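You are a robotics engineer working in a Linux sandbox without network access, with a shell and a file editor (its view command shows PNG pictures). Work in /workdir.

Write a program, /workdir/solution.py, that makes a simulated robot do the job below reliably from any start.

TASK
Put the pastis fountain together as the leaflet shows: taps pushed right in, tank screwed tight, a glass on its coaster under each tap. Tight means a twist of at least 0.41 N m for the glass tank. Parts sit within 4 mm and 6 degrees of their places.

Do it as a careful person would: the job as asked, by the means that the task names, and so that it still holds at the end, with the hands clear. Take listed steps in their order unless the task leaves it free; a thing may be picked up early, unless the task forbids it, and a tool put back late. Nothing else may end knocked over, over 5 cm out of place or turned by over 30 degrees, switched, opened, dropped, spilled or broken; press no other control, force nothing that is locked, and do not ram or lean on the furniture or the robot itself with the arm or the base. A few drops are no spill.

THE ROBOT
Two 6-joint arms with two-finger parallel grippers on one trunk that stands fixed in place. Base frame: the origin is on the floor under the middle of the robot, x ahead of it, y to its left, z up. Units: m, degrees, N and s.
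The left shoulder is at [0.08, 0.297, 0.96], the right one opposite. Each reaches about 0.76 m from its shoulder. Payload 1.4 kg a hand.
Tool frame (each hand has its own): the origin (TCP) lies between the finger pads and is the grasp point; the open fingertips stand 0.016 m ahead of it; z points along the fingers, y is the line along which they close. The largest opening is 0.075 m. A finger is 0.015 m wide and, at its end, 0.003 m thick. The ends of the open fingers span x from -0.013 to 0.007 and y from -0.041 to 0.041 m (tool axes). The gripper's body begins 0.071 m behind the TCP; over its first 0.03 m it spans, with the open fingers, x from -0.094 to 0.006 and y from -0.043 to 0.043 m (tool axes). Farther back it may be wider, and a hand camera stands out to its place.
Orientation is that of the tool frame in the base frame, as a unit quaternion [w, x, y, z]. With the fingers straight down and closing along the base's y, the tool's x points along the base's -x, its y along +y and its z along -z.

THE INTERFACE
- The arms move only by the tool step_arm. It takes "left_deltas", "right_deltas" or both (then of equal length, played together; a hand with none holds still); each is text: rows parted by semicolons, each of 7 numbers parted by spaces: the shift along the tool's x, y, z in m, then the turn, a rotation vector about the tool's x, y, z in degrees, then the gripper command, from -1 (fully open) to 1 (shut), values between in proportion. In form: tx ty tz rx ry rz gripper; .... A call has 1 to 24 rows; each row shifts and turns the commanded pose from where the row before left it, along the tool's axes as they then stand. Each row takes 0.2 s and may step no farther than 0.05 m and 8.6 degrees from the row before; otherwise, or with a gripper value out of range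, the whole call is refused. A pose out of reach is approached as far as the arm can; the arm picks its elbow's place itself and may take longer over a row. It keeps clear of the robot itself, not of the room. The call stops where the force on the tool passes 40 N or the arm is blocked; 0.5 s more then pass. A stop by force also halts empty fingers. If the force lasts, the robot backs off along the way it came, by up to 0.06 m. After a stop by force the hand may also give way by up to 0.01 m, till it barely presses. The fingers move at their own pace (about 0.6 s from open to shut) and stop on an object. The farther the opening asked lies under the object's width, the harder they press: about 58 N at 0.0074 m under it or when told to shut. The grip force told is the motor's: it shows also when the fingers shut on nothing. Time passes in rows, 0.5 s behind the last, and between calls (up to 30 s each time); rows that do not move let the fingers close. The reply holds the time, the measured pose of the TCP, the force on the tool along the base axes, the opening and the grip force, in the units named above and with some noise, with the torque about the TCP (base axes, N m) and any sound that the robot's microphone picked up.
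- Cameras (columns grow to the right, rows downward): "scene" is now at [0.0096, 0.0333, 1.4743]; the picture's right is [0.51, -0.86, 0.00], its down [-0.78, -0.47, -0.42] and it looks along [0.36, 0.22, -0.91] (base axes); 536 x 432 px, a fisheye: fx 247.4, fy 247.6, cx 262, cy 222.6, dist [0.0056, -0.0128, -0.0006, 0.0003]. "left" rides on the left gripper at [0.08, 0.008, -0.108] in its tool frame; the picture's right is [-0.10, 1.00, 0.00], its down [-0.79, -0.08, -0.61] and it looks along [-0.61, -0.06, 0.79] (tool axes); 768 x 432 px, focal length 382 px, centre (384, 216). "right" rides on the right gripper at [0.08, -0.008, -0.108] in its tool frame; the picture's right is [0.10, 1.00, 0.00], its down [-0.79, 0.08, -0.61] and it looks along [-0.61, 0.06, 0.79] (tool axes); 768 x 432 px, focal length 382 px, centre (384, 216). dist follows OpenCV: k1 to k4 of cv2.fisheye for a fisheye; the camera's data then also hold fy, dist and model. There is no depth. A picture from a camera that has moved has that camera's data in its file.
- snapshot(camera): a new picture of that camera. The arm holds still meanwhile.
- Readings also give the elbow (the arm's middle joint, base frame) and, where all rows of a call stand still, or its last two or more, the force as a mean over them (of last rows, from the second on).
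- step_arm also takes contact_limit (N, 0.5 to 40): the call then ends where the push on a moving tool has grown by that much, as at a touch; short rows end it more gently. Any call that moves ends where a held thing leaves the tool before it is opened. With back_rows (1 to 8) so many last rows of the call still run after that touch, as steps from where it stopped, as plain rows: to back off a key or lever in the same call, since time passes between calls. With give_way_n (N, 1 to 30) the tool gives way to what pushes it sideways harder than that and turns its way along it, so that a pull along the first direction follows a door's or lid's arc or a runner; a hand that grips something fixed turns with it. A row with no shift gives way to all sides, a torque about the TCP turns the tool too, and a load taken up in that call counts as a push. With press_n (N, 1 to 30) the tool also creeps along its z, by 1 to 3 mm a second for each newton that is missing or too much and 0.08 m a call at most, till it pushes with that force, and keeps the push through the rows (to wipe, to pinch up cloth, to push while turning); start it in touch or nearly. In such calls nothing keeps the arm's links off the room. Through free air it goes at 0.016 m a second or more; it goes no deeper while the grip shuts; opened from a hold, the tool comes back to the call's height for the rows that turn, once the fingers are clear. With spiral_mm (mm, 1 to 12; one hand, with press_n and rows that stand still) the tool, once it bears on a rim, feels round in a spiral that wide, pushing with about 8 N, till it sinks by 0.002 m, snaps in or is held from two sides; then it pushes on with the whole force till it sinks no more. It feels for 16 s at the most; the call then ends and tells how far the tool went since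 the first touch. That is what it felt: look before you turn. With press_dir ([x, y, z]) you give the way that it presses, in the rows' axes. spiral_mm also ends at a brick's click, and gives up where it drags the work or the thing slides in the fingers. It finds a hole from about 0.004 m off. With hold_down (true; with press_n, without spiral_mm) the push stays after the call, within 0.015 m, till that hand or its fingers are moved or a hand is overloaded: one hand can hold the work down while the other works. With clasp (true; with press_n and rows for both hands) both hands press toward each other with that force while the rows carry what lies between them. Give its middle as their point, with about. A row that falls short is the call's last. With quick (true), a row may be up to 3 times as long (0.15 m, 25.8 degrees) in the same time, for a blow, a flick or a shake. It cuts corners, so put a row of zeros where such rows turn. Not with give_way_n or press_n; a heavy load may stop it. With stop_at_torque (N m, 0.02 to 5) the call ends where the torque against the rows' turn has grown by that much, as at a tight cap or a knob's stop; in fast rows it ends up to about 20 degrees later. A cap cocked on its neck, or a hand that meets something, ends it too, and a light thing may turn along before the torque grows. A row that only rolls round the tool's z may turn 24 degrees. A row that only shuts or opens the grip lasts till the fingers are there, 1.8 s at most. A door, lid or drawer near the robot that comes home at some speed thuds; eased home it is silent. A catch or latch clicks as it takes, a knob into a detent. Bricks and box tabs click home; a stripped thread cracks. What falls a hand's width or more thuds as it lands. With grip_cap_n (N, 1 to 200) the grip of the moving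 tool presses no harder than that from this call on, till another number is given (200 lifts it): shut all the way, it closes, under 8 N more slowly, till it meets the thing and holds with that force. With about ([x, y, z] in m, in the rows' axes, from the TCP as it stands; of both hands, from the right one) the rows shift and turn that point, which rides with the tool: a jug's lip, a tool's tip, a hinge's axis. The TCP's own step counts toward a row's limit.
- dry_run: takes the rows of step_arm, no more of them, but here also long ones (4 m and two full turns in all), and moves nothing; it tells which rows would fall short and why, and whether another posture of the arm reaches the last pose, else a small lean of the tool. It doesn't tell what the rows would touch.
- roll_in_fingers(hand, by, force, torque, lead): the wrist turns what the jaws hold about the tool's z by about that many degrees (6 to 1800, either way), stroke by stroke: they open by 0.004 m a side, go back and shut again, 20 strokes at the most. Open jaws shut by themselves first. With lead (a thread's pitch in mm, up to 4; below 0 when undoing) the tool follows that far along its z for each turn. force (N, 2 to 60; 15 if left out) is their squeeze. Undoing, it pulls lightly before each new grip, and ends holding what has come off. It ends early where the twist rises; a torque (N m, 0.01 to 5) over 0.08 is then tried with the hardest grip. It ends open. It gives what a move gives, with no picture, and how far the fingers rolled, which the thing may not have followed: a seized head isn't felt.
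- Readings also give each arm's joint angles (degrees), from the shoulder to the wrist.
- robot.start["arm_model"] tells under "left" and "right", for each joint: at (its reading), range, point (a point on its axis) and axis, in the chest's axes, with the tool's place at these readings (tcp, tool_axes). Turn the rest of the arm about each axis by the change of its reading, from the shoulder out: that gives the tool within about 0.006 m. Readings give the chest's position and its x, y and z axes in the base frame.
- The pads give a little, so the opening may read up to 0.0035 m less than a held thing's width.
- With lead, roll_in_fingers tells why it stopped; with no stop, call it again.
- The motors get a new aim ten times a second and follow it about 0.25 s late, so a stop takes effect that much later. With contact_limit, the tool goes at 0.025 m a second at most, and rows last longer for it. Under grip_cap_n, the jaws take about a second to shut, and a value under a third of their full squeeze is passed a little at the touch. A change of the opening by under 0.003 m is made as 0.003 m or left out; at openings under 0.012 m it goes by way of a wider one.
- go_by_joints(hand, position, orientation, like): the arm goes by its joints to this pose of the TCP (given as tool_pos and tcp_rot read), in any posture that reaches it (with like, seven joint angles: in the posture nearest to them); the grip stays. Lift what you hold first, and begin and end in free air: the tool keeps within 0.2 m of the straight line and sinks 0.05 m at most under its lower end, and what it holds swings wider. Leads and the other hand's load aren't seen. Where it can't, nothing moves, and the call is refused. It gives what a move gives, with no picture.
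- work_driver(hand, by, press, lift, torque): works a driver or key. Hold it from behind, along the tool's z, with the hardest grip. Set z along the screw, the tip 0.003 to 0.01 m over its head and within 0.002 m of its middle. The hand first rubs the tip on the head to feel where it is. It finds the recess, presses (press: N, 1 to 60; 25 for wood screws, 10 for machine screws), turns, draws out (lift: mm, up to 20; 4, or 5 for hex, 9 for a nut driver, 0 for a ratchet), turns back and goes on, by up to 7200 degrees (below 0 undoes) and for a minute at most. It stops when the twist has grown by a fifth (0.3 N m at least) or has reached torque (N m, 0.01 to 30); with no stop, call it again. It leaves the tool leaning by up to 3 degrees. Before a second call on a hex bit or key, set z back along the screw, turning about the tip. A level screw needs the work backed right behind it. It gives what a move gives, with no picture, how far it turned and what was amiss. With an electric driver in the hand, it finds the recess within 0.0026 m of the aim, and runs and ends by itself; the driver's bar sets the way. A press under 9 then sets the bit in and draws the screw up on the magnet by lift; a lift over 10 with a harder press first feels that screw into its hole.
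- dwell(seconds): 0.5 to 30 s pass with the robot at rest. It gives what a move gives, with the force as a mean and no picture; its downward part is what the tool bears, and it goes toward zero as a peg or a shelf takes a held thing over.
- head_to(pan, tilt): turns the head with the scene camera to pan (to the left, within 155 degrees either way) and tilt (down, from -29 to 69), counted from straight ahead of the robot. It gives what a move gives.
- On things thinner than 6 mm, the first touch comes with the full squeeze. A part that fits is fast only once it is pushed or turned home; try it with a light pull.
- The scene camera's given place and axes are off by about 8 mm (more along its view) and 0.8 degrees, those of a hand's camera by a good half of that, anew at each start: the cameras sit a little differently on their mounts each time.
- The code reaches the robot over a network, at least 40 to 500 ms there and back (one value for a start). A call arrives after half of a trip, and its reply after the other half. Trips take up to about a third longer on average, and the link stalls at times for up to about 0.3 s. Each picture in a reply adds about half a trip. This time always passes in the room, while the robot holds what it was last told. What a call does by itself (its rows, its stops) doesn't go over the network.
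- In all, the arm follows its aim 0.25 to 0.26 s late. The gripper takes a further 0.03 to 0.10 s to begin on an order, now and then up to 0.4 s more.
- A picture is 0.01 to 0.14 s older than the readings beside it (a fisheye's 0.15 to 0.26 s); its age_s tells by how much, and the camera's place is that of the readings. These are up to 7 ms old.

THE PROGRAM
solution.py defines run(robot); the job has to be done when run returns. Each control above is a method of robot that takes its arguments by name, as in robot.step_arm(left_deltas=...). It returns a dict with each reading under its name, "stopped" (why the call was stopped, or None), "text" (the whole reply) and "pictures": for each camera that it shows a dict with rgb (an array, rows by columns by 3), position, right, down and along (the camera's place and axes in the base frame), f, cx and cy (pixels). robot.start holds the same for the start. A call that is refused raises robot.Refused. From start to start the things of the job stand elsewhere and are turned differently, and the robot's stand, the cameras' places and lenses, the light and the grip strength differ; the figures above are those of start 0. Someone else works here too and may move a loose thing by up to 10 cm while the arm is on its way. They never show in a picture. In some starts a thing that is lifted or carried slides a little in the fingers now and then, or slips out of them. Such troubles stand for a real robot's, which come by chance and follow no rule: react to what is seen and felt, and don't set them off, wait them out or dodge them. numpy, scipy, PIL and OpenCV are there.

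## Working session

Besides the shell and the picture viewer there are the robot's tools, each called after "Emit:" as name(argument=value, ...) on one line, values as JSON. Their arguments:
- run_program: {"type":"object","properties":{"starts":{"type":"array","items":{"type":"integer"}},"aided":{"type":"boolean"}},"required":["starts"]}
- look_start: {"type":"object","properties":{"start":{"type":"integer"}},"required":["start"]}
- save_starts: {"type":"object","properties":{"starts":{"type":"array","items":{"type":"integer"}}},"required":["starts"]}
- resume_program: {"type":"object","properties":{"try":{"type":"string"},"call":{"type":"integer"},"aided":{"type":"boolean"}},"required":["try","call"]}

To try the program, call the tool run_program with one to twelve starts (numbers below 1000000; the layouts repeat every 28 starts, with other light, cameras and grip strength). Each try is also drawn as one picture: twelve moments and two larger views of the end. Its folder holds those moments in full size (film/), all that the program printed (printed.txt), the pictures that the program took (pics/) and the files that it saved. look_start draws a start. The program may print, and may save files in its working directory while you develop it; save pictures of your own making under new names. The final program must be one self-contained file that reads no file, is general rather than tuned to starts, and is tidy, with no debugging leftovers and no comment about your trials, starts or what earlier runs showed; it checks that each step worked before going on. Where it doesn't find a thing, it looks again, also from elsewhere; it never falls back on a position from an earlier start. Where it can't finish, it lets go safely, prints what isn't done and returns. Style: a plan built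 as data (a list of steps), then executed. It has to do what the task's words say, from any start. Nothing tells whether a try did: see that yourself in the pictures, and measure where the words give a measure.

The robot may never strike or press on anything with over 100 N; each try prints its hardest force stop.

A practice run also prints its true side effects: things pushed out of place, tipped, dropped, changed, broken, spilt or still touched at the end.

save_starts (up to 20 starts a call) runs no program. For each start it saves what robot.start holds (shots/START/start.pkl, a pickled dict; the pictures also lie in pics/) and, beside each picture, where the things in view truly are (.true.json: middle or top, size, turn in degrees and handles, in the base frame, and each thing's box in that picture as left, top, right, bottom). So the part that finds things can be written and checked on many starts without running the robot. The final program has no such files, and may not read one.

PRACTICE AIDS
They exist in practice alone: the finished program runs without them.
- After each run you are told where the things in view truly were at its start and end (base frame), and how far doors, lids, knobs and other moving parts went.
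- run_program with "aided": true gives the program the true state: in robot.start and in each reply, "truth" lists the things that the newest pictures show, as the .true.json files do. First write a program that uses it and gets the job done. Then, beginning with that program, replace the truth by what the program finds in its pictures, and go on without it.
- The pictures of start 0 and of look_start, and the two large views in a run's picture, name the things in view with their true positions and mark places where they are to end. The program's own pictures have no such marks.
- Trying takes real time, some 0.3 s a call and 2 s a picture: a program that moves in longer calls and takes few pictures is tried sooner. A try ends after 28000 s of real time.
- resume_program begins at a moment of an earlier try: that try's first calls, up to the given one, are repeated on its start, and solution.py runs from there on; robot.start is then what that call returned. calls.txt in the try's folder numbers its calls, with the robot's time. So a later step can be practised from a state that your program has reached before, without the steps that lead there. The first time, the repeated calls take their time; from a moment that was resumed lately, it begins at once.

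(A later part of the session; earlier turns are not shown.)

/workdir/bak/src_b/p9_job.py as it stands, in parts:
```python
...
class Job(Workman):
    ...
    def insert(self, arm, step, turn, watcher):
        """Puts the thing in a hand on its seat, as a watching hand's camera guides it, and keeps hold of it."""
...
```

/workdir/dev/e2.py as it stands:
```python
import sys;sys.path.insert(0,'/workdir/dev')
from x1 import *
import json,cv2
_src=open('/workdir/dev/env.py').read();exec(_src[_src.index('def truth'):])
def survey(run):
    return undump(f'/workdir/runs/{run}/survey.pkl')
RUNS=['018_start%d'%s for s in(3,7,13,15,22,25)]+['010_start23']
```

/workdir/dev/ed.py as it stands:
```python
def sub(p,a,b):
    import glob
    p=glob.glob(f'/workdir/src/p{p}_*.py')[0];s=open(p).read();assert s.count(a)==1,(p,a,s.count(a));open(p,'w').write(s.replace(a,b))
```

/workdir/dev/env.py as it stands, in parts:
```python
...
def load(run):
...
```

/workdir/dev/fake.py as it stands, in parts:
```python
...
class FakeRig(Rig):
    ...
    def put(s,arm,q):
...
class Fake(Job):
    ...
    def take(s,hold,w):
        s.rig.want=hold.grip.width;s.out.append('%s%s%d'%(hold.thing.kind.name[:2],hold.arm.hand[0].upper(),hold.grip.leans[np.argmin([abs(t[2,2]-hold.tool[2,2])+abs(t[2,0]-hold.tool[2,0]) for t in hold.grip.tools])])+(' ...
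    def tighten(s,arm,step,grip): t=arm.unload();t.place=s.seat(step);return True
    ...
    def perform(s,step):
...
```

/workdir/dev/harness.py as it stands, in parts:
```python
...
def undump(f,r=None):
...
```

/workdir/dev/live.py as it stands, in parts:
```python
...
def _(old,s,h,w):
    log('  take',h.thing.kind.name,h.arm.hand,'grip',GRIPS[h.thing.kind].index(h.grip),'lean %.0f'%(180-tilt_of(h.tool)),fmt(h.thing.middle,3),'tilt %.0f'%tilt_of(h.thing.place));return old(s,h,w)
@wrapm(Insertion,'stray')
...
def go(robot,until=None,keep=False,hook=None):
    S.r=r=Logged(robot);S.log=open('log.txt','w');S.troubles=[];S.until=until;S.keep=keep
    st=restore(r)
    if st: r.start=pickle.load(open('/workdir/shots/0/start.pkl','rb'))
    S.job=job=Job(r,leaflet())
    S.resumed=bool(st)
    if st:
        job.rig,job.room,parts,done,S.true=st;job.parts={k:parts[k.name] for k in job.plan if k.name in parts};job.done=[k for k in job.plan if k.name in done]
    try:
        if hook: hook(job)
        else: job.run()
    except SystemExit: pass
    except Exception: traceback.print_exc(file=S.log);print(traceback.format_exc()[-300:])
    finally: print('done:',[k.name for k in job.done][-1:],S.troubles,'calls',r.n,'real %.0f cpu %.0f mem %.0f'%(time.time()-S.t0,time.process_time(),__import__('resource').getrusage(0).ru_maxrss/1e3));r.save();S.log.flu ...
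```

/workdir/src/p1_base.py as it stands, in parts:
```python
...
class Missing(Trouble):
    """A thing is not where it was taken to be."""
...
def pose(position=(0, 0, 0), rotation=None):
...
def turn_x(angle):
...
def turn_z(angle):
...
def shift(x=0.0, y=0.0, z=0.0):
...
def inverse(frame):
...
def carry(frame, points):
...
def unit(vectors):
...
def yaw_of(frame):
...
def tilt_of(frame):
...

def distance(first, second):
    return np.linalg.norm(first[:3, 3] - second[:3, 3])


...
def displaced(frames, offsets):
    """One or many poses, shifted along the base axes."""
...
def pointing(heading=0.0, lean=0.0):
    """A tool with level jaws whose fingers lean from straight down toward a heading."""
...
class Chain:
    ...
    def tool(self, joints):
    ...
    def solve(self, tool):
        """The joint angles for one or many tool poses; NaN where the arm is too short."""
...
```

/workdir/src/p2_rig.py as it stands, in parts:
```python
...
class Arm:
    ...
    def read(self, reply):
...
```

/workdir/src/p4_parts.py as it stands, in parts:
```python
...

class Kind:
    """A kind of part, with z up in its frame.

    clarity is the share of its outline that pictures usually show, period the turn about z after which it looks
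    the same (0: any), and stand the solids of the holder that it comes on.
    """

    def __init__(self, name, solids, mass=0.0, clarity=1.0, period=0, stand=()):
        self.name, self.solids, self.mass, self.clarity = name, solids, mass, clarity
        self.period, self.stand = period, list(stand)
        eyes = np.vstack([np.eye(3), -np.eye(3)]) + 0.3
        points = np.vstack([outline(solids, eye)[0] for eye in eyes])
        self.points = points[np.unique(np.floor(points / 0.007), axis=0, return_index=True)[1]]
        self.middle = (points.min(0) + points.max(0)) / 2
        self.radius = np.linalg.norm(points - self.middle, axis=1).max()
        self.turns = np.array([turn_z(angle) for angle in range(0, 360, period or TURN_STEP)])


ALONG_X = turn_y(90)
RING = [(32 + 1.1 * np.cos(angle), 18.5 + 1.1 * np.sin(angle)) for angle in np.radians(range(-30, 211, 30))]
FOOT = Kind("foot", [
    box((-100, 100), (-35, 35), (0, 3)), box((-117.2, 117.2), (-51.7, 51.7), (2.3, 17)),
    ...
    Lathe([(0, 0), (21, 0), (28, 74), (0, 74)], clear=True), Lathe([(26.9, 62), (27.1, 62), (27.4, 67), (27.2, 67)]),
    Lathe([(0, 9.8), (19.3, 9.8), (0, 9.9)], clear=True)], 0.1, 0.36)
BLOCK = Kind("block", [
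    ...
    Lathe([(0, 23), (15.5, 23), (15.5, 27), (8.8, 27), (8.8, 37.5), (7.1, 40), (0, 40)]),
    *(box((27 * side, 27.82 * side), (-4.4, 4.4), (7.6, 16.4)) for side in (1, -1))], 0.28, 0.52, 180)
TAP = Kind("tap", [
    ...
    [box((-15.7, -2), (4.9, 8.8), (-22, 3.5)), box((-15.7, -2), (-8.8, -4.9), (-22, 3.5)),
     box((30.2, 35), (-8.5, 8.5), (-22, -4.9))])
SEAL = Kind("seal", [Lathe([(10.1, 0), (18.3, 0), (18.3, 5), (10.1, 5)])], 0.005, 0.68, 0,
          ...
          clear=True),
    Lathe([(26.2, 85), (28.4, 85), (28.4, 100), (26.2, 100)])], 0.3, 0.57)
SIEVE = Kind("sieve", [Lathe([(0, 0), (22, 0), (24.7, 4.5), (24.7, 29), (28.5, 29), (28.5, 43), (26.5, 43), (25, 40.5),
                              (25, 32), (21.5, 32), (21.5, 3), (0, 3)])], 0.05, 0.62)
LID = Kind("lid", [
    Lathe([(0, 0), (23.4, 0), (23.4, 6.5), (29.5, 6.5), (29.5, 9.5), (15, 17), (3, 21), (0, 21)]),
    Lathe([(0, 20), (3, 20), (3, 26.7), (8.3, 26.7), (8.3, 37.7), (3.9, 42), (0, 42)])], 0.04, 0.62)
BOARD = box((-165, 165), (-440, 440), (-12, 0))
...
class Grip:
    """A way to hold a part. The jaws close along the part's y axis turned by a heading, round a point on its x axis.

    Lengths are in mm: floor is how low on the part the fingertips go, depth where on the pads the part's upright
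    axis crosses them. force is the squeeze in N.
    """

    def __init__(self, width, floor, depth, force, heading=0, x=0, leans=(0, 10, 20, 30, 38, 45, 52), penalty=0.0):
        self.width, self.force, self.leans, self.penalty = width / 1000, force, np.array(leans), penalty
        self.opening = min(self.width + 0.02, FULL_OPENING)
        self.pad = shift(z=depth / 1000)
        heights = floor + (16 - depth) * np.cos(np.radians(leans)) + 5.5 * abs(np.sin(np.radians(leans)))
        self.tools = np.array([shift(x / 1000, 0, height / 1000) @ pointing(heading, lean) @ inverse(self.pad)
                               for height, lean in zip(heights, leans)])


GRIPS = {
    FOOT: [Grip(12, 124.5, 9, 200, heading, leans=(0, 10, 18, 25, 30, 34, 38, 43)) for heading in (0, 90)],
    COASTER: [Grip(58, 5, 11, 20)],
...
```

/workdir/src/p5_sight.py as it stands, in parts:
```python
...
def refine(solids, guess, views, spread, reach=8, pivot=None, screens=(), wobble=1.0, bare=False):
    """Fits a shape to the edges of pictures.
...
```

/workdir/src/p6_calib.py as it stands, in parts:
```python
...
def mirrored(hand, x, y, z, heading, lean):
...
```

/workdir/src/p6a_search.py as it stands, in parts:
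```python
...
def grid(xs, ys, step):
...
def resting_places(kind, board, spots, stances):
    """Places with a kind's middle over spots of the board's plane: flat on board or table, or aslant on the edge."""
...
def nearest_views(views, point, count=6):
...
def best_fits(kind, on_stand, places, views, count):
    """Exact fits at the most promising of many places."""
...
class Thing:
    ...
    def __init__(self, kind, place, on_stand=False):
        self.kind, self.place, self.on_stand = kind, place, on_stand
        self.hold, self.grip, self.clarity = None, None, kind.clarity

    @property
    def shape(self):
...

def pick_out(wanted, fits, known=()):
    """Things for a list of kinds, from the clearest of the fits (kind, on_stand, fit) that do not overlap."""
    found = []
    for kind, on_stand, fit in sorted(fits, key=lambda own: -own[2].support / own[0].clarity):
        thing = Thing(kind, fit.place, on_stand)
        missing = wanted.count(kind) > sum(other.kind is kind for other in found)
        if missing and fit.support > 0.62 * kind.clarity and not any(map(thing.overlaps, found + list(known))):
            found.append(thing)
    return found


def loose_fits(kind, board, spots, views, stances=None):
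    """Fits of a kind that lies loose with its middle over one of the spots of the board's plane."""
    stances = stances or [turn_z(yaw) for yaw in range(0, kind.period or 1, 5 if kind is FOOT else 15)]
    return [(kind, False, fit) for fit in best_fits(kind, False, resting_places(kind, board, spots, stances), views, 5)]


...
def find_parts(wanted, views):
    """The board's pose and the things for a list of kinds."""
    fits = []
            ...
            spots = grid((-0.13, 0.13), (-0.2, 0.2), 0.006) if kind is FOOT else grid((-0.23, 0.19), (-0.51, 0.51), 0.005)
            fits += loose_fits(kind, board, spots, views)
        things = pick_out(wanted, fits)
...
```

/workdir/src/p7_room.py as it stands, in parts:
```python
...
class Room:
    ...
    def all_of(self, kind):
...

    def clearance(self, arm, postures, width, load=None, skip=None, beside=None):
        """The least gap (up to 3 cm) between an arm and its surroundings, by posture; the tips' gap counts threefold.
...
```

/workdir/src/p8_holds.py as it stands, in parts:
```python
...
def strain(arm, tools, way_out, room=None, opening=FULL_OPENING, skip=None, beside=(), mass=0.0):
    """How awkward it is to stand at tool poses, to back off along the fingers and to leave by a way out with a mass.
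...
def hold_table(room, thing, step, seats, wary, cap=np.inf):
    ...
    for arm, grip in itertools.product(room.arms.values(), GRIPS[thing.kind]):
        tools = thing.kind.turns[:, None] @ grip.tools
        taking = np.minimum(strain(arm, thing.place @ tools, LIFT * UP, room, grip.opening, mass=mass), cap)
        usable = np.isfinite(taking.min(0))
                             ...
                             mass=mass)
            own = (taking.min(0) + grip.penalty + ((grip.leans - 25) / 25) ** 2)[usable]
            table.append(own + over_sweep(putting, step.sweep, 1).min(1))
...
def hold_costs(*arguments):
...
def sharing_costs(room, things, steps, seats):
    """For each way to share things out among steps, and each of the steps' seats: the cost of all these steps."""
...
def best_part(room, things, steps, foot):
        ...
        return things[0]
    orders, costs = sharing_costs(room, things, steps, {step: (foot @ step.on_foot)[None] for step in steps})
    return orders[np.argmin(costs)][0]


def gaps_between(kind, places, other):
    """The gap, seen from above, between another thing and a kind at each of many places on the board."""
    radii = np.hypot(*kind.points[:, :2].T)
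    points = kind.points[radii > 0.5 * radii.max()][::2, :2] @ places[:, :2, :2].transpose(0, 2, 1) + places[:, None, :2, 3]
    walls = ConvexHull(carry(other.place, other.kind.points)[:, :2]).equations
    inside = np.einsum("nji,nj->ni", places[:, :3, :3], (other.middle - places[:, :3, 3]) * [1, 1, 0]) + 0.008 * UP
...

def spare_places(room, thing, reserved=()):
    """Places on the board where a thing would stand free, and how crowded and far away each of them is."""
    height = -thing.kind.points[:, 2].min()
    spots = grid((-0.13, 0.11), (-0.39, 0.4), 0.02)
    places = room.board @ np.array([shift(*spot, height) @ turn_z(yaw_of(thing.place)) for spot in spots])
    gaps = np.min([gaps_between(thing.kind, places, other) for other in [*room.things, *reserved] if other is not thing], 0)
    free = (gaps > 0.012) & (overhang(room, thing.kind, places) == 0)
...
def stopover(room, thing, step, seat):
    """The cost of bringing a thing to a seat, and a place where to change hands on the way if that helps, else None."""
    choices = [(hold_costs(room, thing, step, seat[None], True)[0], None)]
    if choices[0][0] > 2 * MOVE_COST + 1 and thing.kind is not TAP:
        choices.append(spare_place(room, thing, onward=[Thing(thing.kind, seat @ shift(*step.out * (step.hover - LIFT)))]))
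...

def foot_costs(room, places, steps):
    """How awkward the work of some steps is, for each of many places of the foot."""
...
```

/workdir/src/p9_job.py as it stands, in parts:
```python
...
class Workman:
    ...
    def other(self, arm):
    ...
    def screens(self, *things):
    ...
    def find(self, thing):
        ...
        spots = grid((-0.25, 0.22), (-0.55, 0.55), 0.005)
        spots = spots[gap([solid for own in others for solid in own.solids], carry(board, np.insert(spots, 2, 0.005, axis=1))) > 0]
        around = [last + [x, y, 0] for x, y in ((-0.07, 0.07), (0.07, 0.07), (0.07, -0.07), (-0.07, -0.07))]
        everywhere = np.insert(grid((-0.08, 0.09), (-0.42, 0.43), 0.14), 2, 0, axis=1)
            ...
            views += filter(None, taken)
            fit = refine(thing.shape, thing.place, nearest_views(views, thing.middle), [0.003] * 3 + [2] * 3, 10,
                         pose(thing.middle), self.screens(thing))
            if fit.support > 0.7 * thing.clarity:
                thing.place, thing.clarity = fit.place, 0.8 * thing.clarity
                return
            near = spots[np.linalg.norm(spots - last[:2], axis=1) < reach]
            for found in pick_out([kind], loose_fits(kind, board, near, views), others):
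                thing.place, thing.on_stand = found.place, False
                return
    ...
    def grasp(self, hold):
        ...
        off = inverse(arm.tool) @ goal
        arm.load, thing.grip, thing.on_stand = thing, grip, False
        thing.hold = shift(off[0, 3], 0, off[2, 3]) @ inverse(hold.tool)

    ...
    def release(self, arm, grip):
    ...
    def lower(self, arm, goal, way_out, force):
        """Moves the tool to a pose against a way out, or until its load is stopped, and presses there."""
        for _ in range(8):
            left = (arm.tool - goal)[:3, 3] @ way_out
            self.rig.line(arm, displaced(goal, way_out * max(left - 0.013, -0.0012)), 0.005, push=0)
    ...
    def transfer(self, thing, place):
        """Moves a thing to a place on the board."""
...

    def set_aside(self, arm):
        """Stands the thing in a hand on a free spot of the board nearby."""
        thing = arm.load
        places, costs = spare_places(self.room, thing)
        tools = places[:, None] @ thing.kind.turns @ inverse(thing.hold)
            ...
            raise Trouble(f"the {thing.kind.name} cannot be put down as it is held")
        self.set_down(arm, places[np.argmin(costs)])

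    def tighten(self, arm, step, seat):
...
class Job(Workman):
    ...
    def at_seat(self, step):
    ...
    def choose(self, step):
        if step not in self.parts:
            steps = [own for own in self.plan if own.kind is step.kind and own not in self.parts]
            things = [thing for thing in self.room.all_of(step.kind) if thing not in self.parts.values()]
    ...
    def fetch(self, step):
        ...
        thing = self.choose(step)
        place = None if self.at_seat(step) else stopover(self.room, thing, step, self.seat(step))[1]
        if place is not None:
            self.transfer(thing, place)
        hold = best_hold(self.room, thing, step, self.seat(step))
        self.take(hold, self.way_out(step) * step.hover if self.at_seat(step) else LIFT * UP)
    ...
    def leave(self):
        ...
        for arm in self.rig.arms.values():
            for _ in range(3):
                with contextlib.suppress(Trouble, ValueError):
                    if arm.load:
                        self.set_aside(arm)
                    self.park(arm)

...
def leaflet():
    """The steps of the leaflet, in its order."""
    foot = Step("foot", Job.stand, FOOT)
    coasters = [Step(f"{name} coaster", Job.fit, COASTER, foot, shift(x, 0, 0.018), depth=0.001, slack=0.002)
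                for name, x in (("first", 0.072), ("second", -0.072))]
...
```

```bash
cd /workdir && for f in runs/02[789]*/log.txt; do grep -H -B3 "?? truth" $f | grep -v "^--" | awk -v f=$f 'NR<=4' | cut -c1-150; done | grep -v "settle\|stray" | head -60; cat /tmp/f1.txt /tmp/f2.txt | cut -c1-170
```

```text
runs/027_start120/log.txt-93   !! stopped in row 8 (left hand): the held thing left the tool; the commanded pose is now the measured one None
runs/027_start120/log.txt-93 TROUBLE Missing('the foot is not where it was') ['perform', 'stand', 'transfer', 'set_down', 'move', 'follow', 'send']
runs/027_start120/log.txt-97   find foot [0.494 -0.024 0.888]
runs/027_start120/log.txt:99   ?? truth fountain foot [0.474, 0.062, 0.811] -85.0 0
runs/027_start131/log.txt-72   !! stopped in row 7 (left hand): the held thing left the tool; the commanded pose is now the measured one None
runs/027_start131/log.txt-72 TROUBLE Missing('the coaster is not where it was') ['perform', 'fit', 'insert', 'move', 'follow', 'send']
runs/027_start131/log.txt-75   find coaster [0.552 0.031 0.843]
runs/027_start131/log.txt:77   ?? truth blue coaster [0.519, 0.011, 0.749] -58.0 0
runs/028_start131/log.txt-523 TROUBLE Missing('the lid is not where it was') fit>run>move>follow>send
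runs/028_start131/log.txt-523 STEP lid clock 902 real 2031
runs/028_start131/log.txt-525   find lid [0.496 -0.192 0.900]
runs/028_start131/log.txt:528   ?? truth fountain lid [0.484, -0.219, 0.763] 159.0 0
runs/028_start134/log.txt-CHECKPOINT first glass call 192
runs/028_start134/log.txt-192 STEP second glass clock 321 real 818
runs/028_start134/log.txt-192   take glass right grip 0 lean 45 [0.629 -0.077 0.776] tilt 1
runs/028_start134/log.txt:196   ?? truth pastis glass [0.665, -0.14, 0.779] 17.0 0
runs/028_start151/log.txt-620 TROUBLE Missing('the lid is not where it was') fit>fetch>take>line>follow>send
runs/028_start151/log.txt-620 STEP lid clock 937 real 2269
runs/028_start151/log.txt-622   find lid [0.469 -0.322 0.794]
runs/028_start151/log.txt:625   ?? truth fountain lid [0.464, -0.34, 0.759] -100.0 25
runs/028_start166/log.txt-369   approach 5 [-0.2 0.2 1.5]
runs/028_start166/log.txt-373   !! stopped in row 3 (right hand): the arm was blocked; the commanded pose is now the measured one None
runs/028_start166/log.txt-374 TROUBLE Trouble('the right arm was stopped: stopped in row 3 (right hand): the arm was blocked; the commanded pose is no
runs/028_start166/log.txt:376   ?? truth fountain foot [0.479, 0.138, 0.823] -130.0 19
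runs/029_start198/log.txt-152 TROUBLE Missing('the glass is not where it was') fit>run>move>follow>send
runs/029_start198/log.txt-152 STEP first glass clock 257 real 937
runs/029_start198/log.txt-154   find glass [0.546 0.183 0.829]
runs/029_start198/log.txt:157   ?? truth pastis glass [0.556, 0.24, 0.779] -111.0 0
runs/029_start205/log.txt-569 TROUBLE Missing('the lid is not where it was') fit>run>move>follow>send
runs/029_start205/log.txt-569 STEP lid clock 825 real 2318
runs/029_start205/log.txt-571   find lid [0.444 -0.093 0.897]
runs/029_start205/log.txt:574   ?? truth fountain lid [0.423, -0.102, 0.763] 97.0 0
runs/029_start212/log.txt-CHECKPOINT first glass call 191
runs/029_start212/log.txt-191 STEP second glass clock 296 real 1098
runs/029_start212/log.txt-191   take glass left grip 0 lean 20 [0.450 0.357 0.779] tilt 1
runs/029_start212/log.txt:194   ?? truth pastis glass [0.385, 0.349, 0.779] -90.0 0
12 49s [12.9 12.5] foL34 (0.51 0.09 50 top30 oh5 19s) coL20 coR30 glL20 glR30 blL20 taL52/2 wl214 taR28/3 wl219 seL30 taL38 wr213/213 wl214 siR52 liR52  
15 64s [12.8 12.7] blR30 foL34/1 (0.52 0.10 40 top32 oh0 29s) coL20 coL30 glL30 glR30 blL38 taL52/2 wl214 taR36/3 wl219 seL30 taL38 wr213/213 wl214 siR52 liR52  
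0 62s [ 8.7 10.1] foL25 (0.52 0.08 11 top47 oh0 27s) coL20 coL30 glL30 glR30 blL30 taL36/2 wl219 taR36/3 wl219 seL30 taL38 wr213/213 wr213 siR52 liR52  
1 70s [8.1 7.9] foL18/1 (0.51 0.11 9 top30 oh0 36s) coL20 coL30 glL30 glR30 blL20 taL36/2 wl220 taR36/3 wl220 seL20 taL38 wr213/213 wr213 siR52 liL52  
14 46s [12.4 12.1] foL38 (0.51 0.10 40 top31 oh0 18s) coL20 coR38 glL30 glR30 blL20 taL52/2 wl214 taR28/3 wl219 seL20 taL38 wr214/214 wl214 siR52 liR52  
13 67s [8.3 8.2] foL18 (0.55 0.28 40 top30 oh0 41s) coL20 coL30 glL30 glL30 blL30 taL36/2 wl220 taL44 seL20 taL38 wr313/273 wl215 siR30 siL38 liL45  
16 95s [9.1 9.4] foL25 (0.43 0.12 -9 top-0 oh0 56s) coL10 coL30 glL30 glL20 blL10 taL28/2 wr214 taL20 seL20 taL30 wr221/214 wr214 siR45 liL38  
17 49s [] (0.49 0.12 -2 top-0 oh6 22s) coL20 coL30 glL30 glL30 blL20 taL28/2 wr213 taL44 seL20 taL30 wr213/213 wr213 siR52 liL52  
```

```bash
cd /workdir/dev && sleep 420; cat /tmp/f1.txt /tmp/f2.txt | cut -c1-170 | sort -n
```

```text
0 62s [ 8.7 10.1] foL25 (0.52 0.08 11 top47 oh0 27s) coL20 coL30 glL30 glR30 blL30 taL36/2 wl219 taR36/3 wl219 seL30 taL38 wr213/213 wr213 siR52 liR52  
1 70s [8.1 7.9] foL18/1 (0.51 0.11 9 top30 oh0 36s) coL20 coL30 glL30 glR30 blL20 taL36/2 wl220 taR36/3 wl220 seL20 taL38 wr213/213 wr213 siR52 liL52  
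2 69s [7.8 7.6] foL18/1 (0.48 0.13 0 top30 oh0 39s) coL20 coL30 glL30 glL30 blL20 taL44/2 wr214 taL28 seL20 taL30 wr214/214 wr214 siR52 liL38  
3 79s [7.8 7.6] foL18 (0.42 0.02 -89 top31 oh0 47s) coR30 coL30 glR30 glL30 blL20 taR20 taR28/2 wr219 seL20 taL30 wr213/213 wr213 siL38 liR38  
4 70s [] (0.50 0.12 -1 top-0 oh0 34s) coL20 coL30 glL30 glL30 blL20 taL44/2 wr213 taL28 seL20 taL38 wr213/213 wr213 siR52 liL45  
5 91s [8.3 8.2] foL18 (0.43 0.01 -10 top31 oh0 54s) coR20 coL30 glR30 glL20 blL20 taR28 taR20/3 wr219 seL20 taL30 wr221/213 wr213 siR38 liR38  
6 62s [] (0.48 0.11 -2 top-0 oh0 33s) coL20 coL30 glL30 glR30 blL20/1 taL36/2 wr214 taR44/3 wr219 seL30 taL30 wr214/214 wr214 siR52 liR52  
7 77s [9.2 9.1] foL25/1 (0.43 0.13 40 top30 oh0 49s) coL10 coR30 glL20 glR30 blL20 taL28/2 wl214 taL20 seL20 taL30 wr220/213 wl214 siR45 liL45  
12 49s [12.9 12.5] foL34 (0.51 0.09 50 top30 oh5 19s) coL20 coR30 glL20 glR30 blL20 taL52/2 wl214 taR28/3 wl219 seL30 taL38 wr213/213 wl214 siR52 liR52  
13 67s [8.3 8.2] foL18 (0.55 0.28 40 top30 oh0 41s) coL20 coL30 glL30 glL30 blL30 taL36/2 wl220 taL44 seL20 taL38 wr313/273 wl215 siR30 siL38 liL45  
14 46s [12.4 12.1] foL38 (0.51 0.10 40 top31 oh0 18s) coL20 coR38 glL30 glR30 blL20 taL52/2 wl214 taR28/3 wl219 seL20 taL38 wr214/214 wl214 siR52 liR52  
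15 64s [12.8 12.7] blR30 foL34/1 (0.52 0.10 40 top32 oh0 29s) coL20 coL30 glL30 glR30 blL38 taL52/2 wl214 taR36/3 wl219 seL30 taL38 wr213/213 wl214 siR52 liR52  
16 95s [9.1 9.4] foL25 (0.43 0.12 -9 top-0 oh0 56s) coL10 coL30 glL30 glL20 blL10 taL28/2 wr214 taL20 seL20 taL30 wr221/214 wr214 siR45 liL38  
17 49s [] (0.49 0.12 -2 top-0 oh6 22s) coL20 coL30 glL30 glL30 blL20 taL28/2 wr213 taL44 seL20 taL30 wr213/213 wr213 siR52 liL52  
18 61s [9.1 9.5] foL25/1 (0.46 -0.01 -90 top-0 oh0 28s) coR10 coL30 glR30 glL20 blL20 taR28 taR28/2 wr218 seL30 taL38 wr213/213 wr213 siR38 liL38  
19 60s [7.9 7.9] foL18 (0.50 0.10 0 top-0 oh7 26s) coL20 coL30 glL30 glR30 blL30 taL52/2 wr214 taR36/3 wr219 seL20 taL38 wr214/214 wr214 siR52 liR52  
20 87s [12.2 12. ] foL30 (0.53 0.13 40 top30 oh0 37s) coL20 coR30 glL30 glR30 blL30 taL44/2 wl214 taR36/3 wl220 seL20 taL38 wr213/213 wl214 siR30 siL38 liR30 liL38  
21 84s [9.8 9.8] foL25/1 (0.42 0.03 79 top33 oh0 45s) coL30 coR30 glL30 glR30 blL20 taR28/2 wr219 taR20 seL20 taL30 wr214/214 wl214 siR38 liR38  
22 62s [10.1 10. ] foL25 (0.56 0.18 40 top30 oh0 30s) coL20 coL30 glL30 glR45 blL30 taL44/2 wl214 taR44/3 wl219 seL30 taL38 wr213/213 wl214 siR30 siL38 liL52  
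23 61s [9.9 9.9] foL25/1 (0.46 0.03 80 top-0 oh0 28s) coL30 coR30 glL30 glR30 blL30 taR36/2 wl214 taR20 seL20 taL38 wr213/213 wr213 siR38 liL38  
```

```bash
cd /workdir/dev && cat > t32.py <<'EOF'
from fake import *
plan=leaflet();leans=list(range(-76,101,8))
G=[Grip(5.6,13,10,200,h,20,leans) for h in (90,-90)]
for n in range(28):
    f='/workdir/dev/ck/room%d.pkl'%n
    if not os.path.exists(f): continue
    room,arms=load(f) if 'load' in globals() else pickle.load(open(f,'rb'))
    foot=room.all_of(FOOT)[0];used=[]
    for st in plan[1:6]:
        t=[t for t in room.all_of(st.kind) if t not in used][0];used.append(t);t.place=foot.place@st.on_foot
    out=[]
    for st in plan[6:8]:
        seat=foot.place@st.on_foot;s=[]
        for side in (1,-1):   # which side of the tap the hand comes from
            o=[]
            for arm in room.arms.values():
                for g in G:
                    T=seat@g.tools;c=strain(arm,T,seat[:3,0]*st.hover,room,g.opening)
                    ok=[l for l,x,t in zip(leans,c,g.tools) if np.isfinite(x) and t[1,2]*side>.5]
                    if ok: o.append('%s%d..%d'%(arm.hand[0],ok[0],ok[-1]))
            s.append(','.join(o) or '-')
        out.append('  /  '.join(s))
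    print(n,'%.0f'%yaw_of(foot.place),'  ||  '.join(out))
EOF
grep -n "dump\b\|def load\|load=" x1.py env.py e2.py | head; OMP_NUM_THREADS=1 python3 t32.py
```

```text
x1.py:20:    dump((views,list(T.values()),places),'survey.pkl')
x1.py:58:        t.hold=inverse(a.tool)@t.place;a.load=t
x1.py:62:        t=a.load;t.place=a.tool@t.hold;t.hold=None;a.load=None;rig.send({a:[a.joints+a.sag]});rig.fingers(a,g.opening);rig.line(a,a.tool@shift(z=-back))
env.py:6:def load(run):
env.py:24:def loadcal(run,cal=None):
env.py:36:    pickle.dump({h:(a.chain.offsets,a.chain.base,a.mount) for h,a in arms.items()},open(f'/workdir/runs/{run}/cal.pkl','wb'))
env.py:37:    pickle.dump({v.index:v.camera for v in V},open(f'/workdir/runs/{run}/cams.pkl','wb'))
e2.py:6:    return undump(f'/workdir/runs/{run}/survey.pkl')Traceback (most recent call last):
  File "/workdir/dev/t32.py", line 7, in <module>
    room,arms=load(f) if 'load' in globals() else pickle.load(open(f,'rb'))
                                                  ~~~~~~~~~~~^^^^^^^^^^^^^^
_pickle.UnpicklingError: A load persistent id instruction was encountered, but no persistent_load function was specified.
```

```bash
cd /workdir/dev && sed -i "s/room,arms=load(f) if 'load' in globals() else pickle.load(open(f,'rb'))/room,arms=undump(f)/" t32.py && OMP_NUM_THREADS=1 python3 t32.py
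```

```text
0 11 -  /  l-44..-36,l44..92  ||  l36..84  /  r-52..-36,r44..92
1 10 -  /  l-60..-36,l44..92  ||  l36..84  /  r44..92
2 -0 r68..100  /  l-76..-36,l36..76  ||  l36..76,l-76..-36  /  r36..92
3 -90 l36..76,r36..76  /  -  ||  -  /  l36..76,r36..76
4 -1 r76..100  /  -  ||  l36..76,l-76..-36  /  r36..92
5 -10 r36..92  /  l-76..-36,l44..84  ||  l36..84,l-68..-36  /  r36..84
6 -2 r68..92  /  l-76..-36,l52..76  ||  l36..76,l-76..-36  /  r36..92
7 40 -  /  l36..84  ||  l36..76  /  -
8 -89 l36..92,r36..84  /  -  ||  -  /  l36..84,r36..92
12 50 -  /  l36..84  ||  l36..84  /  -
13 40 -  /  l36..92  ||  l36..84  /  -
14 40 -  /  l36..84  ||  l36..84  /  -
15 40 -  /  l36..84  ||  l36..84  /  -
16 -10 r44..92  /  l-68..-36,l36..60  ||  l36..60,l-76..-36  /  r36..84
17 -2 r68..100  /  l-68..-52,l68..68  ||  l36..76,l-76..-36  /  r36..92
18 -91 l36..92,r36..84  /  -  ||  -  /  l36..84,r36..92
19 -0 r76..100  /  l-76..-52,l68..84  ||  l36..84,l-76..-36  /  r36..92
20 40 -  /  l36..92  ||  l36..84  /  -
21 79 -  /  l36..84,r-44..-36,r44..92  ||  l36..76,r36..76  /  -
22 40 -  /  l36..92  ||  l36..84  /  -
23 80 -  /  l36..84,r44..92  ||  l36..84,r36..84  /  -
24 7 -  /  l-68..-36,l60..68  ||  l36..76,l-76..-36  /  r60..100
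```

```bash
cd /workdir/dev && cat > t33.py <<'EOF'
from x1 import *
from scipy.spatial import ConvexHull
rng=np.random.default_rng(0)
def dense(k):
    P=[]
    for s in k.solids:
        if isinstance(s,Lathe):
            a=np.linspace(0,2*np.pi,48,endpoint=False);p=np.array([(r*np.cos(t),r*np.sin(t),z) for r,z in s.corners for t in a])
        else: p=s.corners
        P.append(carry(s.frame,p))
    return np.vstack(P)
for k in (TAP,BLOCK,GLASS,SIEVE,LID,TANK):
    P=dense(k);X=rng.uniform(P.min(0),P.max(0),(200000,3));c=X[gap(k.solids,X)<0].mean(0)
    D=unit(rng.normal(size=(1500,3)))
    for s in np.geomspace(.08,.002,260):   # let it settle: lower the centre of mass
        E=unit(D+s*rng.normal(size=D.shape));h=lambda D:((P-c)@D.T).max(0);b=h(E)<h(D);D[b]=E[b]
    tilt=np.degrees(np.arccos(-D[:,2]));az=np.degrees(np.arctan2(-D[:,1],-D[:,0]))*(k.period>0)
    C=collections.Counter(zip((np.round(tilt/2)*2).tolist(),((np.round(az/4)*4)*(tilt>3)*(tilt<177)).tolist()))
    print(k.name,np.round(c*1e3),[(a,n//15) for a,n in C.most_common(9) if n>20])
EOF
OMP_NUM_THREADS=1 python3 t33.py;  cat /tmp/f1.txt /tmp/f2.txt | cut -c1-170 | sort -n | awk '$1>7 && $1<12 || $1>23'
```

```text
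tap [16. -0.  4.] [((76.0, 88.0), 31), ((76.0, -88.0), 28), ((146.0, -0.0), 11), ((134.0, 180.0), 3), ((134.0, -180.0), 3), ((12.0, 16.0), 1)]
block [ 0. -0. 15.] [((0.0, -0.0), 18), ((86.0, -88.0), 14), ((86.0, 92.0), 14), ((86.0, 88.0), 12), ((86.0, -92.0), 12), ((90.0, 0.0), 5), ((142.0, 0.0), 3), ((90.0, -180.0), 3), ((90.0, 180.0), 3)]
glass [-0. -0. 40.] [((84.0, -0.0), 83), ((180.0, 0.0), 11), ((0.0, -0.0), 5)]
sieve [-0. -0. 23.] [((82.0, -0.0), 62), ((180.0, 0.0), 22), ((0.0, -0.0), 14)]
lid [-0. -0. 10.] [((126.0, -0.0), 55), ((0.0, 0.0), 44)]
tank [ 0.  0. 52.] [((112.0, -0.0), 43), ((52.0, -0.0), 30), ((84.0, 0.0), 8), ((66.0, 0.0), 7), ((180.0, 0.0), 7), ((0.0, 0.0), 2)]
8 64s [10.1 10. ] coR30 foL25/1 (0.46 -0.02 -88 top70 oh0 29s) coR38 coL30 glR30 glL30 blL30 taR20 taR28/2 wr219 seL30 taL38 wr213/213 wl214 siR38 liR38  
9 83s [11.3 11.8] foL30/1 (0.53 0.09 29 top57 oh2 31s) coL20 coR30 glL30 glR30 blL30 taL52/2 wl214 taR36/3 wl219 seL30 taL38 wr213/213 wl214 siR52 liL38  
24 53s [] (0.51 0.19 7 top-0 oh0 25s) coL20 coL30 glL30 glL30 blL20 taL36/2 wr213 taL28 seL30 taL30 wr213/213 wr213 siL45 liL45  
25 106s [8.3 9.6] foL25 (0.43 -0.02 -10 top30 oh0 65s) coR20 coL30 glR20 glL30 blL20 taR28 taR20/3 wr218 seL20 taL38 wr218/213 wr213 siR30 liR30  
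```

```bash
cd /workdir/dev && python3 - <<'EOF'
from ed import sub
# ---- base
sub(1,'''def distance(first, second):''','''def toppled(frame):
    return tilt_of(frame) > 45


def distance(first, second):''')
# ---- parts
sub(4,'''    the same (0: any), and stand the solids of the holder that it comes on.
    """

    def __init__(self, name, solids, mass=0.0, clarity=1.0, period=0, stand=()):''','''    the same (0: any), stand the solids of the holder that it comes on, and tilts the turns about x in which it
    comes to rest when it falls over.
    """

    def __init__(self, name, solids, mass=0.0, clarity=1.0, period=0, stand=(), tilts=()):''')
sub(4,'''        self.turns = np.array([turn_z(angle) for angle in range(0, 360, period or TURN_STEP)])
''','''        self.turns = np.array([turn_z(angle) for angle in range(0, 360, period or TURN_STEP)])
        self.standing = [turn_z(yaw) for yaw in range(0, period or 1, 5 if self.radius > 0.1 else TURN_STEP)]
        self.lying = [every_way(turn_x(tilt)) for tilt in tilts]
''')
sub(4,'''

class Kind:''','''

def every_way(stance):
    return [turn_z(yaw) @ stance for yaw in range(0, 360, TURN_STEP)]


class Kind:''')
sub(4,'''clear=True)], 0.1, 0.36)''','''clear=True)], 0.1, 0.36, tilts=[84.5])''')
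sub(4,'''0.28, 0.52, 180)''','''0.28, 0.52, 180, tilts=[86.5])''')
sub(4,'''     box((30.2, 35), (-8.5, 8.5), (-22, -4.9))])''','''     box((30.2, 35), (-8.5, 8.5), (-22, -4.9))], tilts=[76, -76])''')
sub(4,'''(26.2, 100)])], 0.3, 0.57)''','''(26.2, 100)])], 0.3, 0.57, tilts=[52, 112, 84])''')
sub(4,'''(21.5, 3), (0, 3)])], 0.05, 0.62)''','''(21.5, 3), (0, 3)])], 0.05, 0.62, tilts=[81.5])''')
sub(4,'''(3.9, 42), (0, 42)])], 0.04, 0.62)''','''(3.9, 42), (0, 42)])], 0.04, 0.62, tilts=[126])''')
sub(4,'''    axis crosses them. force is the squeeze in N.
    """
''','''    axis crosses them. force is the squeeze in N. leans are those of the fingers that suit a part that stands.
    """
''')
sub(4,'''        self.width, self.force, self.leans, self.penalty = width / 1000, force, np.array(leans), penalty
        self.opening = min(self.width + 0.02, FULL_OPENING)
        self.pad = shift(z=depth / 1000)
        heights = floor + (16 - depth) * np.cos(np.radians(leans)) + 5.5 * abs(np.sin(np.radians(leans)))
        self.tools = np.array([shift(x / 1000, 0, height / 1000) @ pointing(heading, lean) @ inverse(self.pad)
                               for height, lean in zip(heights, leans)])
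''','''        self.width, self.force, self.leans, self.penalty = width / 1000, force, leans, penalty
        self.opening = min(self.width + 0.02, FULL_OPENING)
        self.pad, self.foot = shift(z=depth / 1000), shift(x / 1000, 0, floor / 1000) @ turn_z(heading)

    def tools(self, leans):
        """The tool's pose in the part's frame for each of some leans."""
        heights = (0.016 - self.pad[2, 3]) * np.cos(np.radians(leans)) + 0.0055 * abs(np.sin(np.radians(leans)))
        return self.foot @ np.array([shift(z=height) @ pointing(0, lean) for height, lean in zip(heights, leans)]) @ inverse(self.pad)
''')
sub(4,'self.pad, self.foot = shift','self.pad, self.floor = shift')
sub(4,'return self.foot @ np.array([shift(z=height) @ pointing(0, lean) for height, lean in zip(heights, leans)]) @ inverse(self.pad)',
'pads = np.array([shift(z=height) @ pointing(0, lean) for height, lean in zip(heights, leans)])\n        return self.floor @ pads @ inverse(self.pad)')
sub(4,'''GRIPS = {
''','''EVERY_LEAN = range(-52, 93, 8)  # for a part that has fallen over
GRIPS = {
''')
# ---- search
sub('6a','''        self.hold, self.grip, self.clarity = None, None, kind.clarity
''','''        self.hold, self.grip, self.clarity = None, None, kind.clarity
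        self.origin = place  # where it was last taken from
''')
sub('6a','''def pick_out(wanted, fits, known=()):
    """Things for a list of kinds, from the clearest of the fits (kind, on_stand, fit) that do not overlap."""''',
'''def pick_out(wanted, fits, known=(), least=0.62):
    """Things for a list of kinds, from the clearest of the fits (kind, on_stand, fit) that do not overlap.

    least is the share of its kind's clarity that a fit must have.
    """''')
sub('6a','fit.support > 0.62 * kind.clarity','fit.support > least * kind.clarity')
sub('6a','''def loose_fits(kind, board, spots, views, stances=None):
    """Fits of a kind that lies loose with its middle over one of the spots of the board's plane."""
    stances = stances or [turn_z(yaw) for yaw in range(0, kind.period or 1, 5 if kind is FOOT else 15)]
    return [(kind, False, fit) for fit in best_fits(kind, False, resting_places(kind, board, spots, stances), views, 5)]
''','''def loose_fits(kind, count, grounds, views, known=()):
    """Fits of a kind with its middle over a spot of one of the grounds (plane, spots).

    It is sought standing, then fallen over, until so many of it show clearly.
    """
    fits = []
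    for stances in [kind.standing, *kind.lying]:
        if len(pick_out([kind] * count, fits, known, 0.85)) < count:
            places = np.vstack([resting_places(kind, plane, spots, stances) for plane, spots in grounds])
            fits += [(kind, False, fit) for fit in best_fits(kind, False, places, views, 5)]
    return fits
''')
sub('6a','''            fits += loose_fits(kind, board, spots, views)''','''            fits += loose_fits(kind, wanted.count(kind), [(board, spots)], views)''')
# ---- holds
sub(8,'''        tools = thing.kind.turns[:, None] @ grip.tools
        taking''','''        leans = np.array(EVERY_LEAN if toppled(thing.place) or toppled(seats[0]) else grip.leans)
        tools = thing.kind.turns[:, None] @ grip.tools(leans)
        taking''')
sub(8,'((grip.leans - 25) / 25) ** 2','((leans - 25) / 25) ** 2')
sub(8,'''        tools = thing.kind.turns[:, None] @ grip.tools
        costs = over_sweep''','''        tools = thing.kind.turns[:, None] @ grip.tools(grip.leans)
        costs = over_sweep''')
sub(8,'''    orders, costs = sharing_costs(room, things, steps, {step: (foot @ step.on_foot)[None] for step in steps})
    return orders[np.argmin(costs)][0]
''','''    orders, costs = sharing_costs(room, things, steps, {step: (foot @ step.on_foot)[None] for step in steps})
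    if any(toppled(thing.place) for thing in things):
        costs = [sum(stopover(room, thing, step, foot @ step.on_foot)[0] for thing, step in zip(order, steps)) for order in orders]
    return orders[np.argmin(costs)][0]
''')
sub(8,'''    radii = np.hypot(*kind.points[:, :2].T)
    points = kind.points[radii > 0.5 * radii.max()][::2, :2] @ places[:, :2, :2].transpose(0, 2, 1) + places[:, None, :2, 3]
''','''    radii = np.hypot(*(kind.points - kind.middle)[:, :2].T)
    points = kind.points[radii > 0.4 * radii.max()][::2] @ places[:, :2, :3].transpose(0, 2, 1) + places[:, None, :2, 3]
''')
sub(8,'''def spare_places(room, thing, reserved=()):
    """Places on the board where a thing would stand free, and how crowded and far away each of them is."""
    height = -thing.kind.points[:, 2].min()
    spots = grid((-0.13, 0.11), (-0.39, 0.4), 0.02)
    places = room.board @ np.array([shift(*spot, height) @ turn_z(yaw_of(thing.place)) for spot in spots])
''','''def spare_places(room, thing, reserved=(), stances=None):
    """Places on the board where a thing would rest free, and how crowded and far away each of them is.

    A round thing is to stand there; another that has fallen over can only be laid down in a better turn.
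    """
    if stances is None:
        lying = thing.kind.period and toppled(thing.place)
        stances = sum(thing.kind.lying, []) if lying else [turn_z(yaw_of(thing.place))]
    stances = [shift(z=-carry(stance, thing.kind.points)[:, 2].min()) @ stance for stance in stances]
    spots = grid((-0.13, 0.11), (-0.39, 0.4), 0.02 if len(stances) == 1 else 0.04)
    places = room.board @ np.vstack([displaced(np.array(stances), [*spot, 0]) for spot in spots])
''')
sub(8,'''    if choices[0][0] > 2 * MOVE_COST + 1 and thing.kind is not TAP:''','''    if choices[0][0] > 2 * MOVE_COST + 1 and (thing.kind is not TAP or toppled(thing.place)):''')
sub(8,'''def foot_costs(room, places, steps):''','''def tipping_place(room, thing):
    """A place where a thing that lies on one side would stand so that, once let go, it falls on the other."""
    places, costs = spare_places(room, thing, stances=every_way(turn_x(-12 * np.sign(thing.place[2, 1]))))
    return places[np.argmin(costs + hold_costs(room, thing, ON_BOARD, places, True, 4 * MOVE_COST))]


def foot_costs(room, places, steps):''')
# ---- job
sub(9,'''        spots = spots[gap([solid for own in others for solid in own.solids], carry(board, np.insert(spots, 2, 0.005, axis=1))) > 0]
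''','''        solids = [solid for own in others for solid in own.solids]
        free, open_above = (gap(solids, carry(board, np.insert(spots, 2, height + 0.005, axis=1))) > 0 for height in (0, FOOT_TOP))
''')
sub(9,'''            fit = refine(thing.shape, thing.place, nearest_views(views, thing.middle), [0.003] * 3 + [2] * 3, 10,
                         pose(thing.middle), self.screens(thing))
            if fit.support > 0.7 * thing.clarity:
                thing.place, thing.clarity = fit.place, 0.8 * thing.clarity
                return
            near = spots[np.linalg.norm(spots - last[:2], axis=1) < reach]
            for found in pick_out([kind], loose_fits(kind, board, near, views), others):
''','''            for place in (thing.place, thing.origin):
                middle = carry(place, kind.middle)
                fit = refine(thing.shape, place, nearest_views(views, middle), [0.003] * 3 + [2] * 3, 10, pose(middle),
                             self.screens(thing))
                if fit.support > 0.7 * thing.clarity:
                    thing.place, thing.clarity = fit.place, 0.8 * thing.clarity
                    return
            near = np.linalg.norm(spots - last[:2], axis=1) < reach
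            grounds = [(board, spots[near & free]), (board @ shift(z=FOOT_TOP), spots[near & ~free & open_above])]
            for found in pick_out([kind], loose_fits(kind, 1, grounds, views, others), others):
''')
sub(9,'''        arm.load, thing.grip, thing.on_stand = thing, grip, False
''','''        arm.load, thing.grip, thing.on_stand, thing.origin = thing, grip, False, thing.place
''')
sub(4,'''FOOT = Kind("foot", [''','''FOOT_TOP = 0.018  # the height of the foot's plate
FOOT = Kind("foot", [''')
sub(9,'shift(x, 0, 0.018), depth=0.001','shift(x, 0, FOOT_TOP), depth=0.001')
sub(9,'''        if step not in self.parts:
            steps =''','''        if step not in self.parts or not self.at_seat(step):
            self.parts.pop(step, None)
            steps =''')
sub(9,'''        place = None if self.at_seat(step) else stopover(self.room, thing, step, self.seat(step))[1]
        if place is not None:
            self.transfer(thing, place)
        hold''','''        if not self.at_seat(step) and not self.stage(thing, step, self.seat(step)) and thing.kind is TAP:
            self.tip_over(thing)
        hold''')
sub(9,'''    def set_aside(self, arm):''','''    def stage(self, thing, step, seat):
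        """Moves a thing to where it is easier to bring to a seat, if that helps; returns whether it can get there."""
        cost, place = stopover(self.room, thing, step, seat)
        if place is not None:
            self.transfer(thing, place)
        return np.isfinite(cost)

    def tip_over(self, thing):
        """Lets a thing that lies on one side fall on the other; it then has to be looked for."""
        place = tipping_place(self.room, thing)
        self.stage(thing, ON_BOARD, place)
        self.transfer(thing, place)

    def set_aside(self, arm):''')
EOF
grep -n "\.tools\b\|\.leans" ../src/*.py *.py | grep -v "^t[0-9]\|^j[0-9l]" | cut -c1-170
```

```text
../src/p4_parts.py:128:        self.width, self.force, self.leans, self.penalty = width / 1000, force, leans, penalty
../src/p8_holds.py:86:        leans = np.array(EVERY_LEAN if toppled(thing.place) or toppled(seats[0]) else grip.leans)
../src/p8_holds.py:87:        tools = thing.kind.turns[:, None] @ grip.tools(leans)
../src/p8_holds.py:115:        tools = thing.kind.turns[:, None] @ grip.tools(grip.leans)
fake.py:35:        s.rig.want=hold.grip.width;s.out.append('%s%s%d'%(hold.thing.kind.name[:2],hold.arm.hand[0].upper(),hold.grip.leans[np.argmin([abs(t[2,2]-hold.tool[2,2
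```

```bash
cd /workdir/dev && python3 - <<'EOF'
from ed import sub
sub(7,'''    def clearance(self, arm, postures,''','''    def height_of(self, thing):
        """How far a thing is over the board."""
        return carry(inverse(self.board) @ thing.place, thing.kind.points)[:, 2].min()

    def clearance(self, arm, postures,''')
sub(9,'''        """Stands the thing in a hand on a free spot of the board nearby."""
        thing = arm.load
''','''        """Puts the thing in a hand on a free spot of the board nearby, unless it already rests on the board."""
        thing = arm.load
        if self.room.height_of(thing) < 0.003:
            return self.release(arm, thing.grip)
''')
sub(9,'''        self.set_down(arm, places[np.argmin(costs)])
''','''        return self.set_down(arm, places[np.argmin(costs)])

    def let_down(self, arm):
        """Lowers the thing in a hand onto whatever is under it, and lets go."""
        thing = arm.load
        with contextlib.suppress(Trouble):
            self.lower(arm, displaced(arm.tool, -self.room.height_of(thing) * UP), UP, 1.0)
        self.release(arm, thing.grip)
''')
sub(9,'''        for _ in range(8):
            left =''','''        for _ in range(20):
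            left =''')
sub(9,'''            for _ in range(3):
                with contextlib.suppress(Trouble, ValueError):
                    if arm.load:
                        self.set_aside(arm)
''','''            for put_down in (self.set_aside, self.set_aside, self.let_down, self.let_down):
                with contextlib.suppress(Trouble, ValueError):
                    if arm.load:
                        put_down(arm)
''')
s=open('fake.py').read()
s=s.replace("hold.grip.leans[np.argmin([abs(t[2,2]-hold.tool[2,2])+abs(t[2,0]-hold.tool[2,0]) for t in hold.grip.tools])]","round(np.degrees(np.arctan2(-hold.tool[2,0],-hold.tool[2,2])))")
open('fake.py','w').write(s)
s=open('live.py').read()
s=s.replace("'lean %.0f'%(180-tilt_of(h.tool))","'lean %.0f'%np.degrees(np.arctan2(-h.tool[2,0],-h.tool[2,2]))")
open('live.py','w').write(s)
EOF
cat > t34.py <<'EOF'
from fake import *
rng=np.random.default_rng(int(sys.argv[3]) if len(sys.argv)>3 else 0)
class F2(Fake):
    def set_down(s,arm,place):
        t=arm.load;super().set_down(arm,place)
        if t.kind is TAP and not toppled(t.place):
            st=turn_z(yaw_of(t.place))@turn_x(76*np.sign(t.place[2,1]));t.place=shift(*t.place[:2,3],.742-carry(st,TAP.points)[:,2].min())@st;s.out.append('fell');raise Missing(t)
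for n in eval(sys.argv[1]):
  for si in eval(sys.argv[2]):
    j=F2(n);room,arms=undump('/workdir/dev/ck/room%d.pkl'%n);j.room=room;j.rig.arms=arms;plan=j.plan
    for h,a in arms.items(): j.rig.put(a,a.chain.solve(mirrored(h,*PARKED)))
    foot=room.all_of(FOOT)[0];j.parts={plan[0]:foot};j.done=[plan[0]]
    for st in plan[1:si]:
        t=j.choose(st);t.place=foot.place@st.on_foot;t.on_stand=False;j.done.append(st)
    st=plan[si];t=j.choose(st);t.on_stand=False
    for k in range(500):
        stance=turn_z(rng.uniform(0,360))@t.kind.lying[rng.integers(len(t.kind.lying))][0];m=t.middle[:2]+rng.normal(size=2)*(.03+k/5000)
        b=carry(inverse(room.board),np.r_[m,0])
        P=shift(*m,.742-carry(stance,t.kind.points-t.kind.middle)[:,2].min())@stance@pose(-t.kind.middle)
        if (abs(b[:2])<BOARD_HALF-.01).all() and min(gaps_between(t.kind,P[None],o)[0] for o in room.things if o is not t)>.005: break
    t.place=P;t0=time.time();r='';c0=t.middle;tl=tilt_of(P)
    for k in range(3):
        try: j.perform(st);r='';break
        except Missing: r='MISSING'
        except Trouble as e: r='FAIL %s'%e;break
    print(n,st.name,np.round(c0[:2],2),'%.0f/%.0f'%(yaw_of(P),tl),'%.0fs'%(time.time()-t0),' '.join(j.out),set(j.rig.notes) or '',r,'mem %.0f'%(__import__('resource').getrusage(0).ru_maxrss/1e3),flush=True)
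EOF
(OMP_NUM_THREADS=1 python3 t34.py "[0,2,3,7,12,13,21,24]" "[6,7]" > /tmp/f1.txt 2>&1 &
OMP_NUM_THREADS=1 python3 t34.py "[0,2,3,12]" "[4,5,9,10,11]" > /tmp/f2.txt 2>&1; wait); cat /tmp/f1.txt /tmp/f2.txt
```

```text
0 first tap [ 0.41 -0.15] -97/76 4s taR76  FAIL no hand can bring the tap to its place mem 143
0 second tap [ 0.5  -0.15] 138/76 6s taR-44/1 taL76 {'LIMIT'}  mem 148
2 first tap [ 0.45 -0.12] -113/76 4s taR68   mem 156
2 second tap [ 0.36 -0.06] 129/76 3s taR68/1   mem 160
3 first tap [ 0.46 -0.21] 82/76 3s taR20   mem 164
3 second tap [ 0.45 -0.21] 146/76 96s taR-44/1 taR36 fell taR-28 fell taR44 fell  MISSING mem 504
7 first tap [ 0.45 -0.18] -21/76 9s taL20/2 wl214   mem 504
7 second tap [ 0.37 -0.05] 180/76 37s   FAIL no hand can bring the tap to its place mem 609
12 first tap [ 0.41 -0.19] 149/76 63s taR52/1 fell taR-28/1 fell taL-28 taL44/1   mem 609
12 second tap [ 0.57 -0.23] 41/76 61s taR-28/1 fell taR36/1 fell taR-36/1 fell  MISSING mem 609
13 first tap [ 0.41 -0.14] -40/76 5s taR-28 taL44/1   mem 609
13 second tap [ 0.57 -0.07] 24/76 63s taL-28/1 fell taL36/1 fell taR36 fell  MISSING mem 609
21 first tap [ 0.44 -0.3 ] -161/76 7s taR28/2 wr219   mem 609
21 second tap [ 0.37 -0.33] 70/76 3s taR-44/1 taR44   mem 609
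24 first tap [ 0.44 -0.12] -82/76 6s taL28/2 wr213   mem 609
24 second tap [ 0.37 -0.01] 26/76 2s taL-28/1   mem 609
0 second glass [ 0.53 -0.01] 6/84 2s glR68   mem 116
0 tap block [0.54 0.43] -142/86 2s blL92 blL52   mem 147
0 tank [0.5  0.55] 12/84 12s taL36 wr213/213 wr213   mem 336
0 sieve [ 0.58 -0.13] -49/82 4s siR-28 siL45   mem 336
0 lid [ 0.55 -0.22] 152/126 0s   FAIL no hand can bring the lid to its place mem 336
2 second glass [0.49 0.  ] -119/84 2s glR52   mem 336
2 tap block [0.39 0.42] 138/86 2s blL76   mem 336
2 tank [0.6  0.54] 82/112 0s   FAIL no hand can bring the tank to its place mem 336
2 sieve [ 0.49 -0.23] 108/82 2s siR84   mem 336
2 lid [ 0.4  -0.21] -134/126 0s   FAIL no hand can bring the lid to its place mem 336
3 second glass [0.56 0.17] -16/84 1s glL60   mem 336
3 tap block [0.43 0.45] -18/86 3s blL-44 blL52   mem 336
3 tank [0.49 0.41] -96/112 15s taL-52 taL30 wr213/213 wr213   mem 458
3 sieve [ 0.37 -0.19] -134/82 4s siR36   mem 458
3 lid [ 0.56 -0.27] 52/126 1s   FAIL no hand can bring the lid to its place mem 458
12 second glass [ 0.56 -0.1 ] 16/84 0s   FAIL there is no free spot for the glass mem 458
12 tap block [0.42 0.49] 28/86 2s blL52   mem 458
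12 tank [0.65 0.42] 97/84 0s   FAIL no hand can bring the tank to its place mem 458
12 sieve [ 0.54 -0.35] 114/82 2s siR84   mem 458
12 lid [ 0.43 -0.28] -68/126 0s   FAIL no hand can bring the lid to its place mem 458
```

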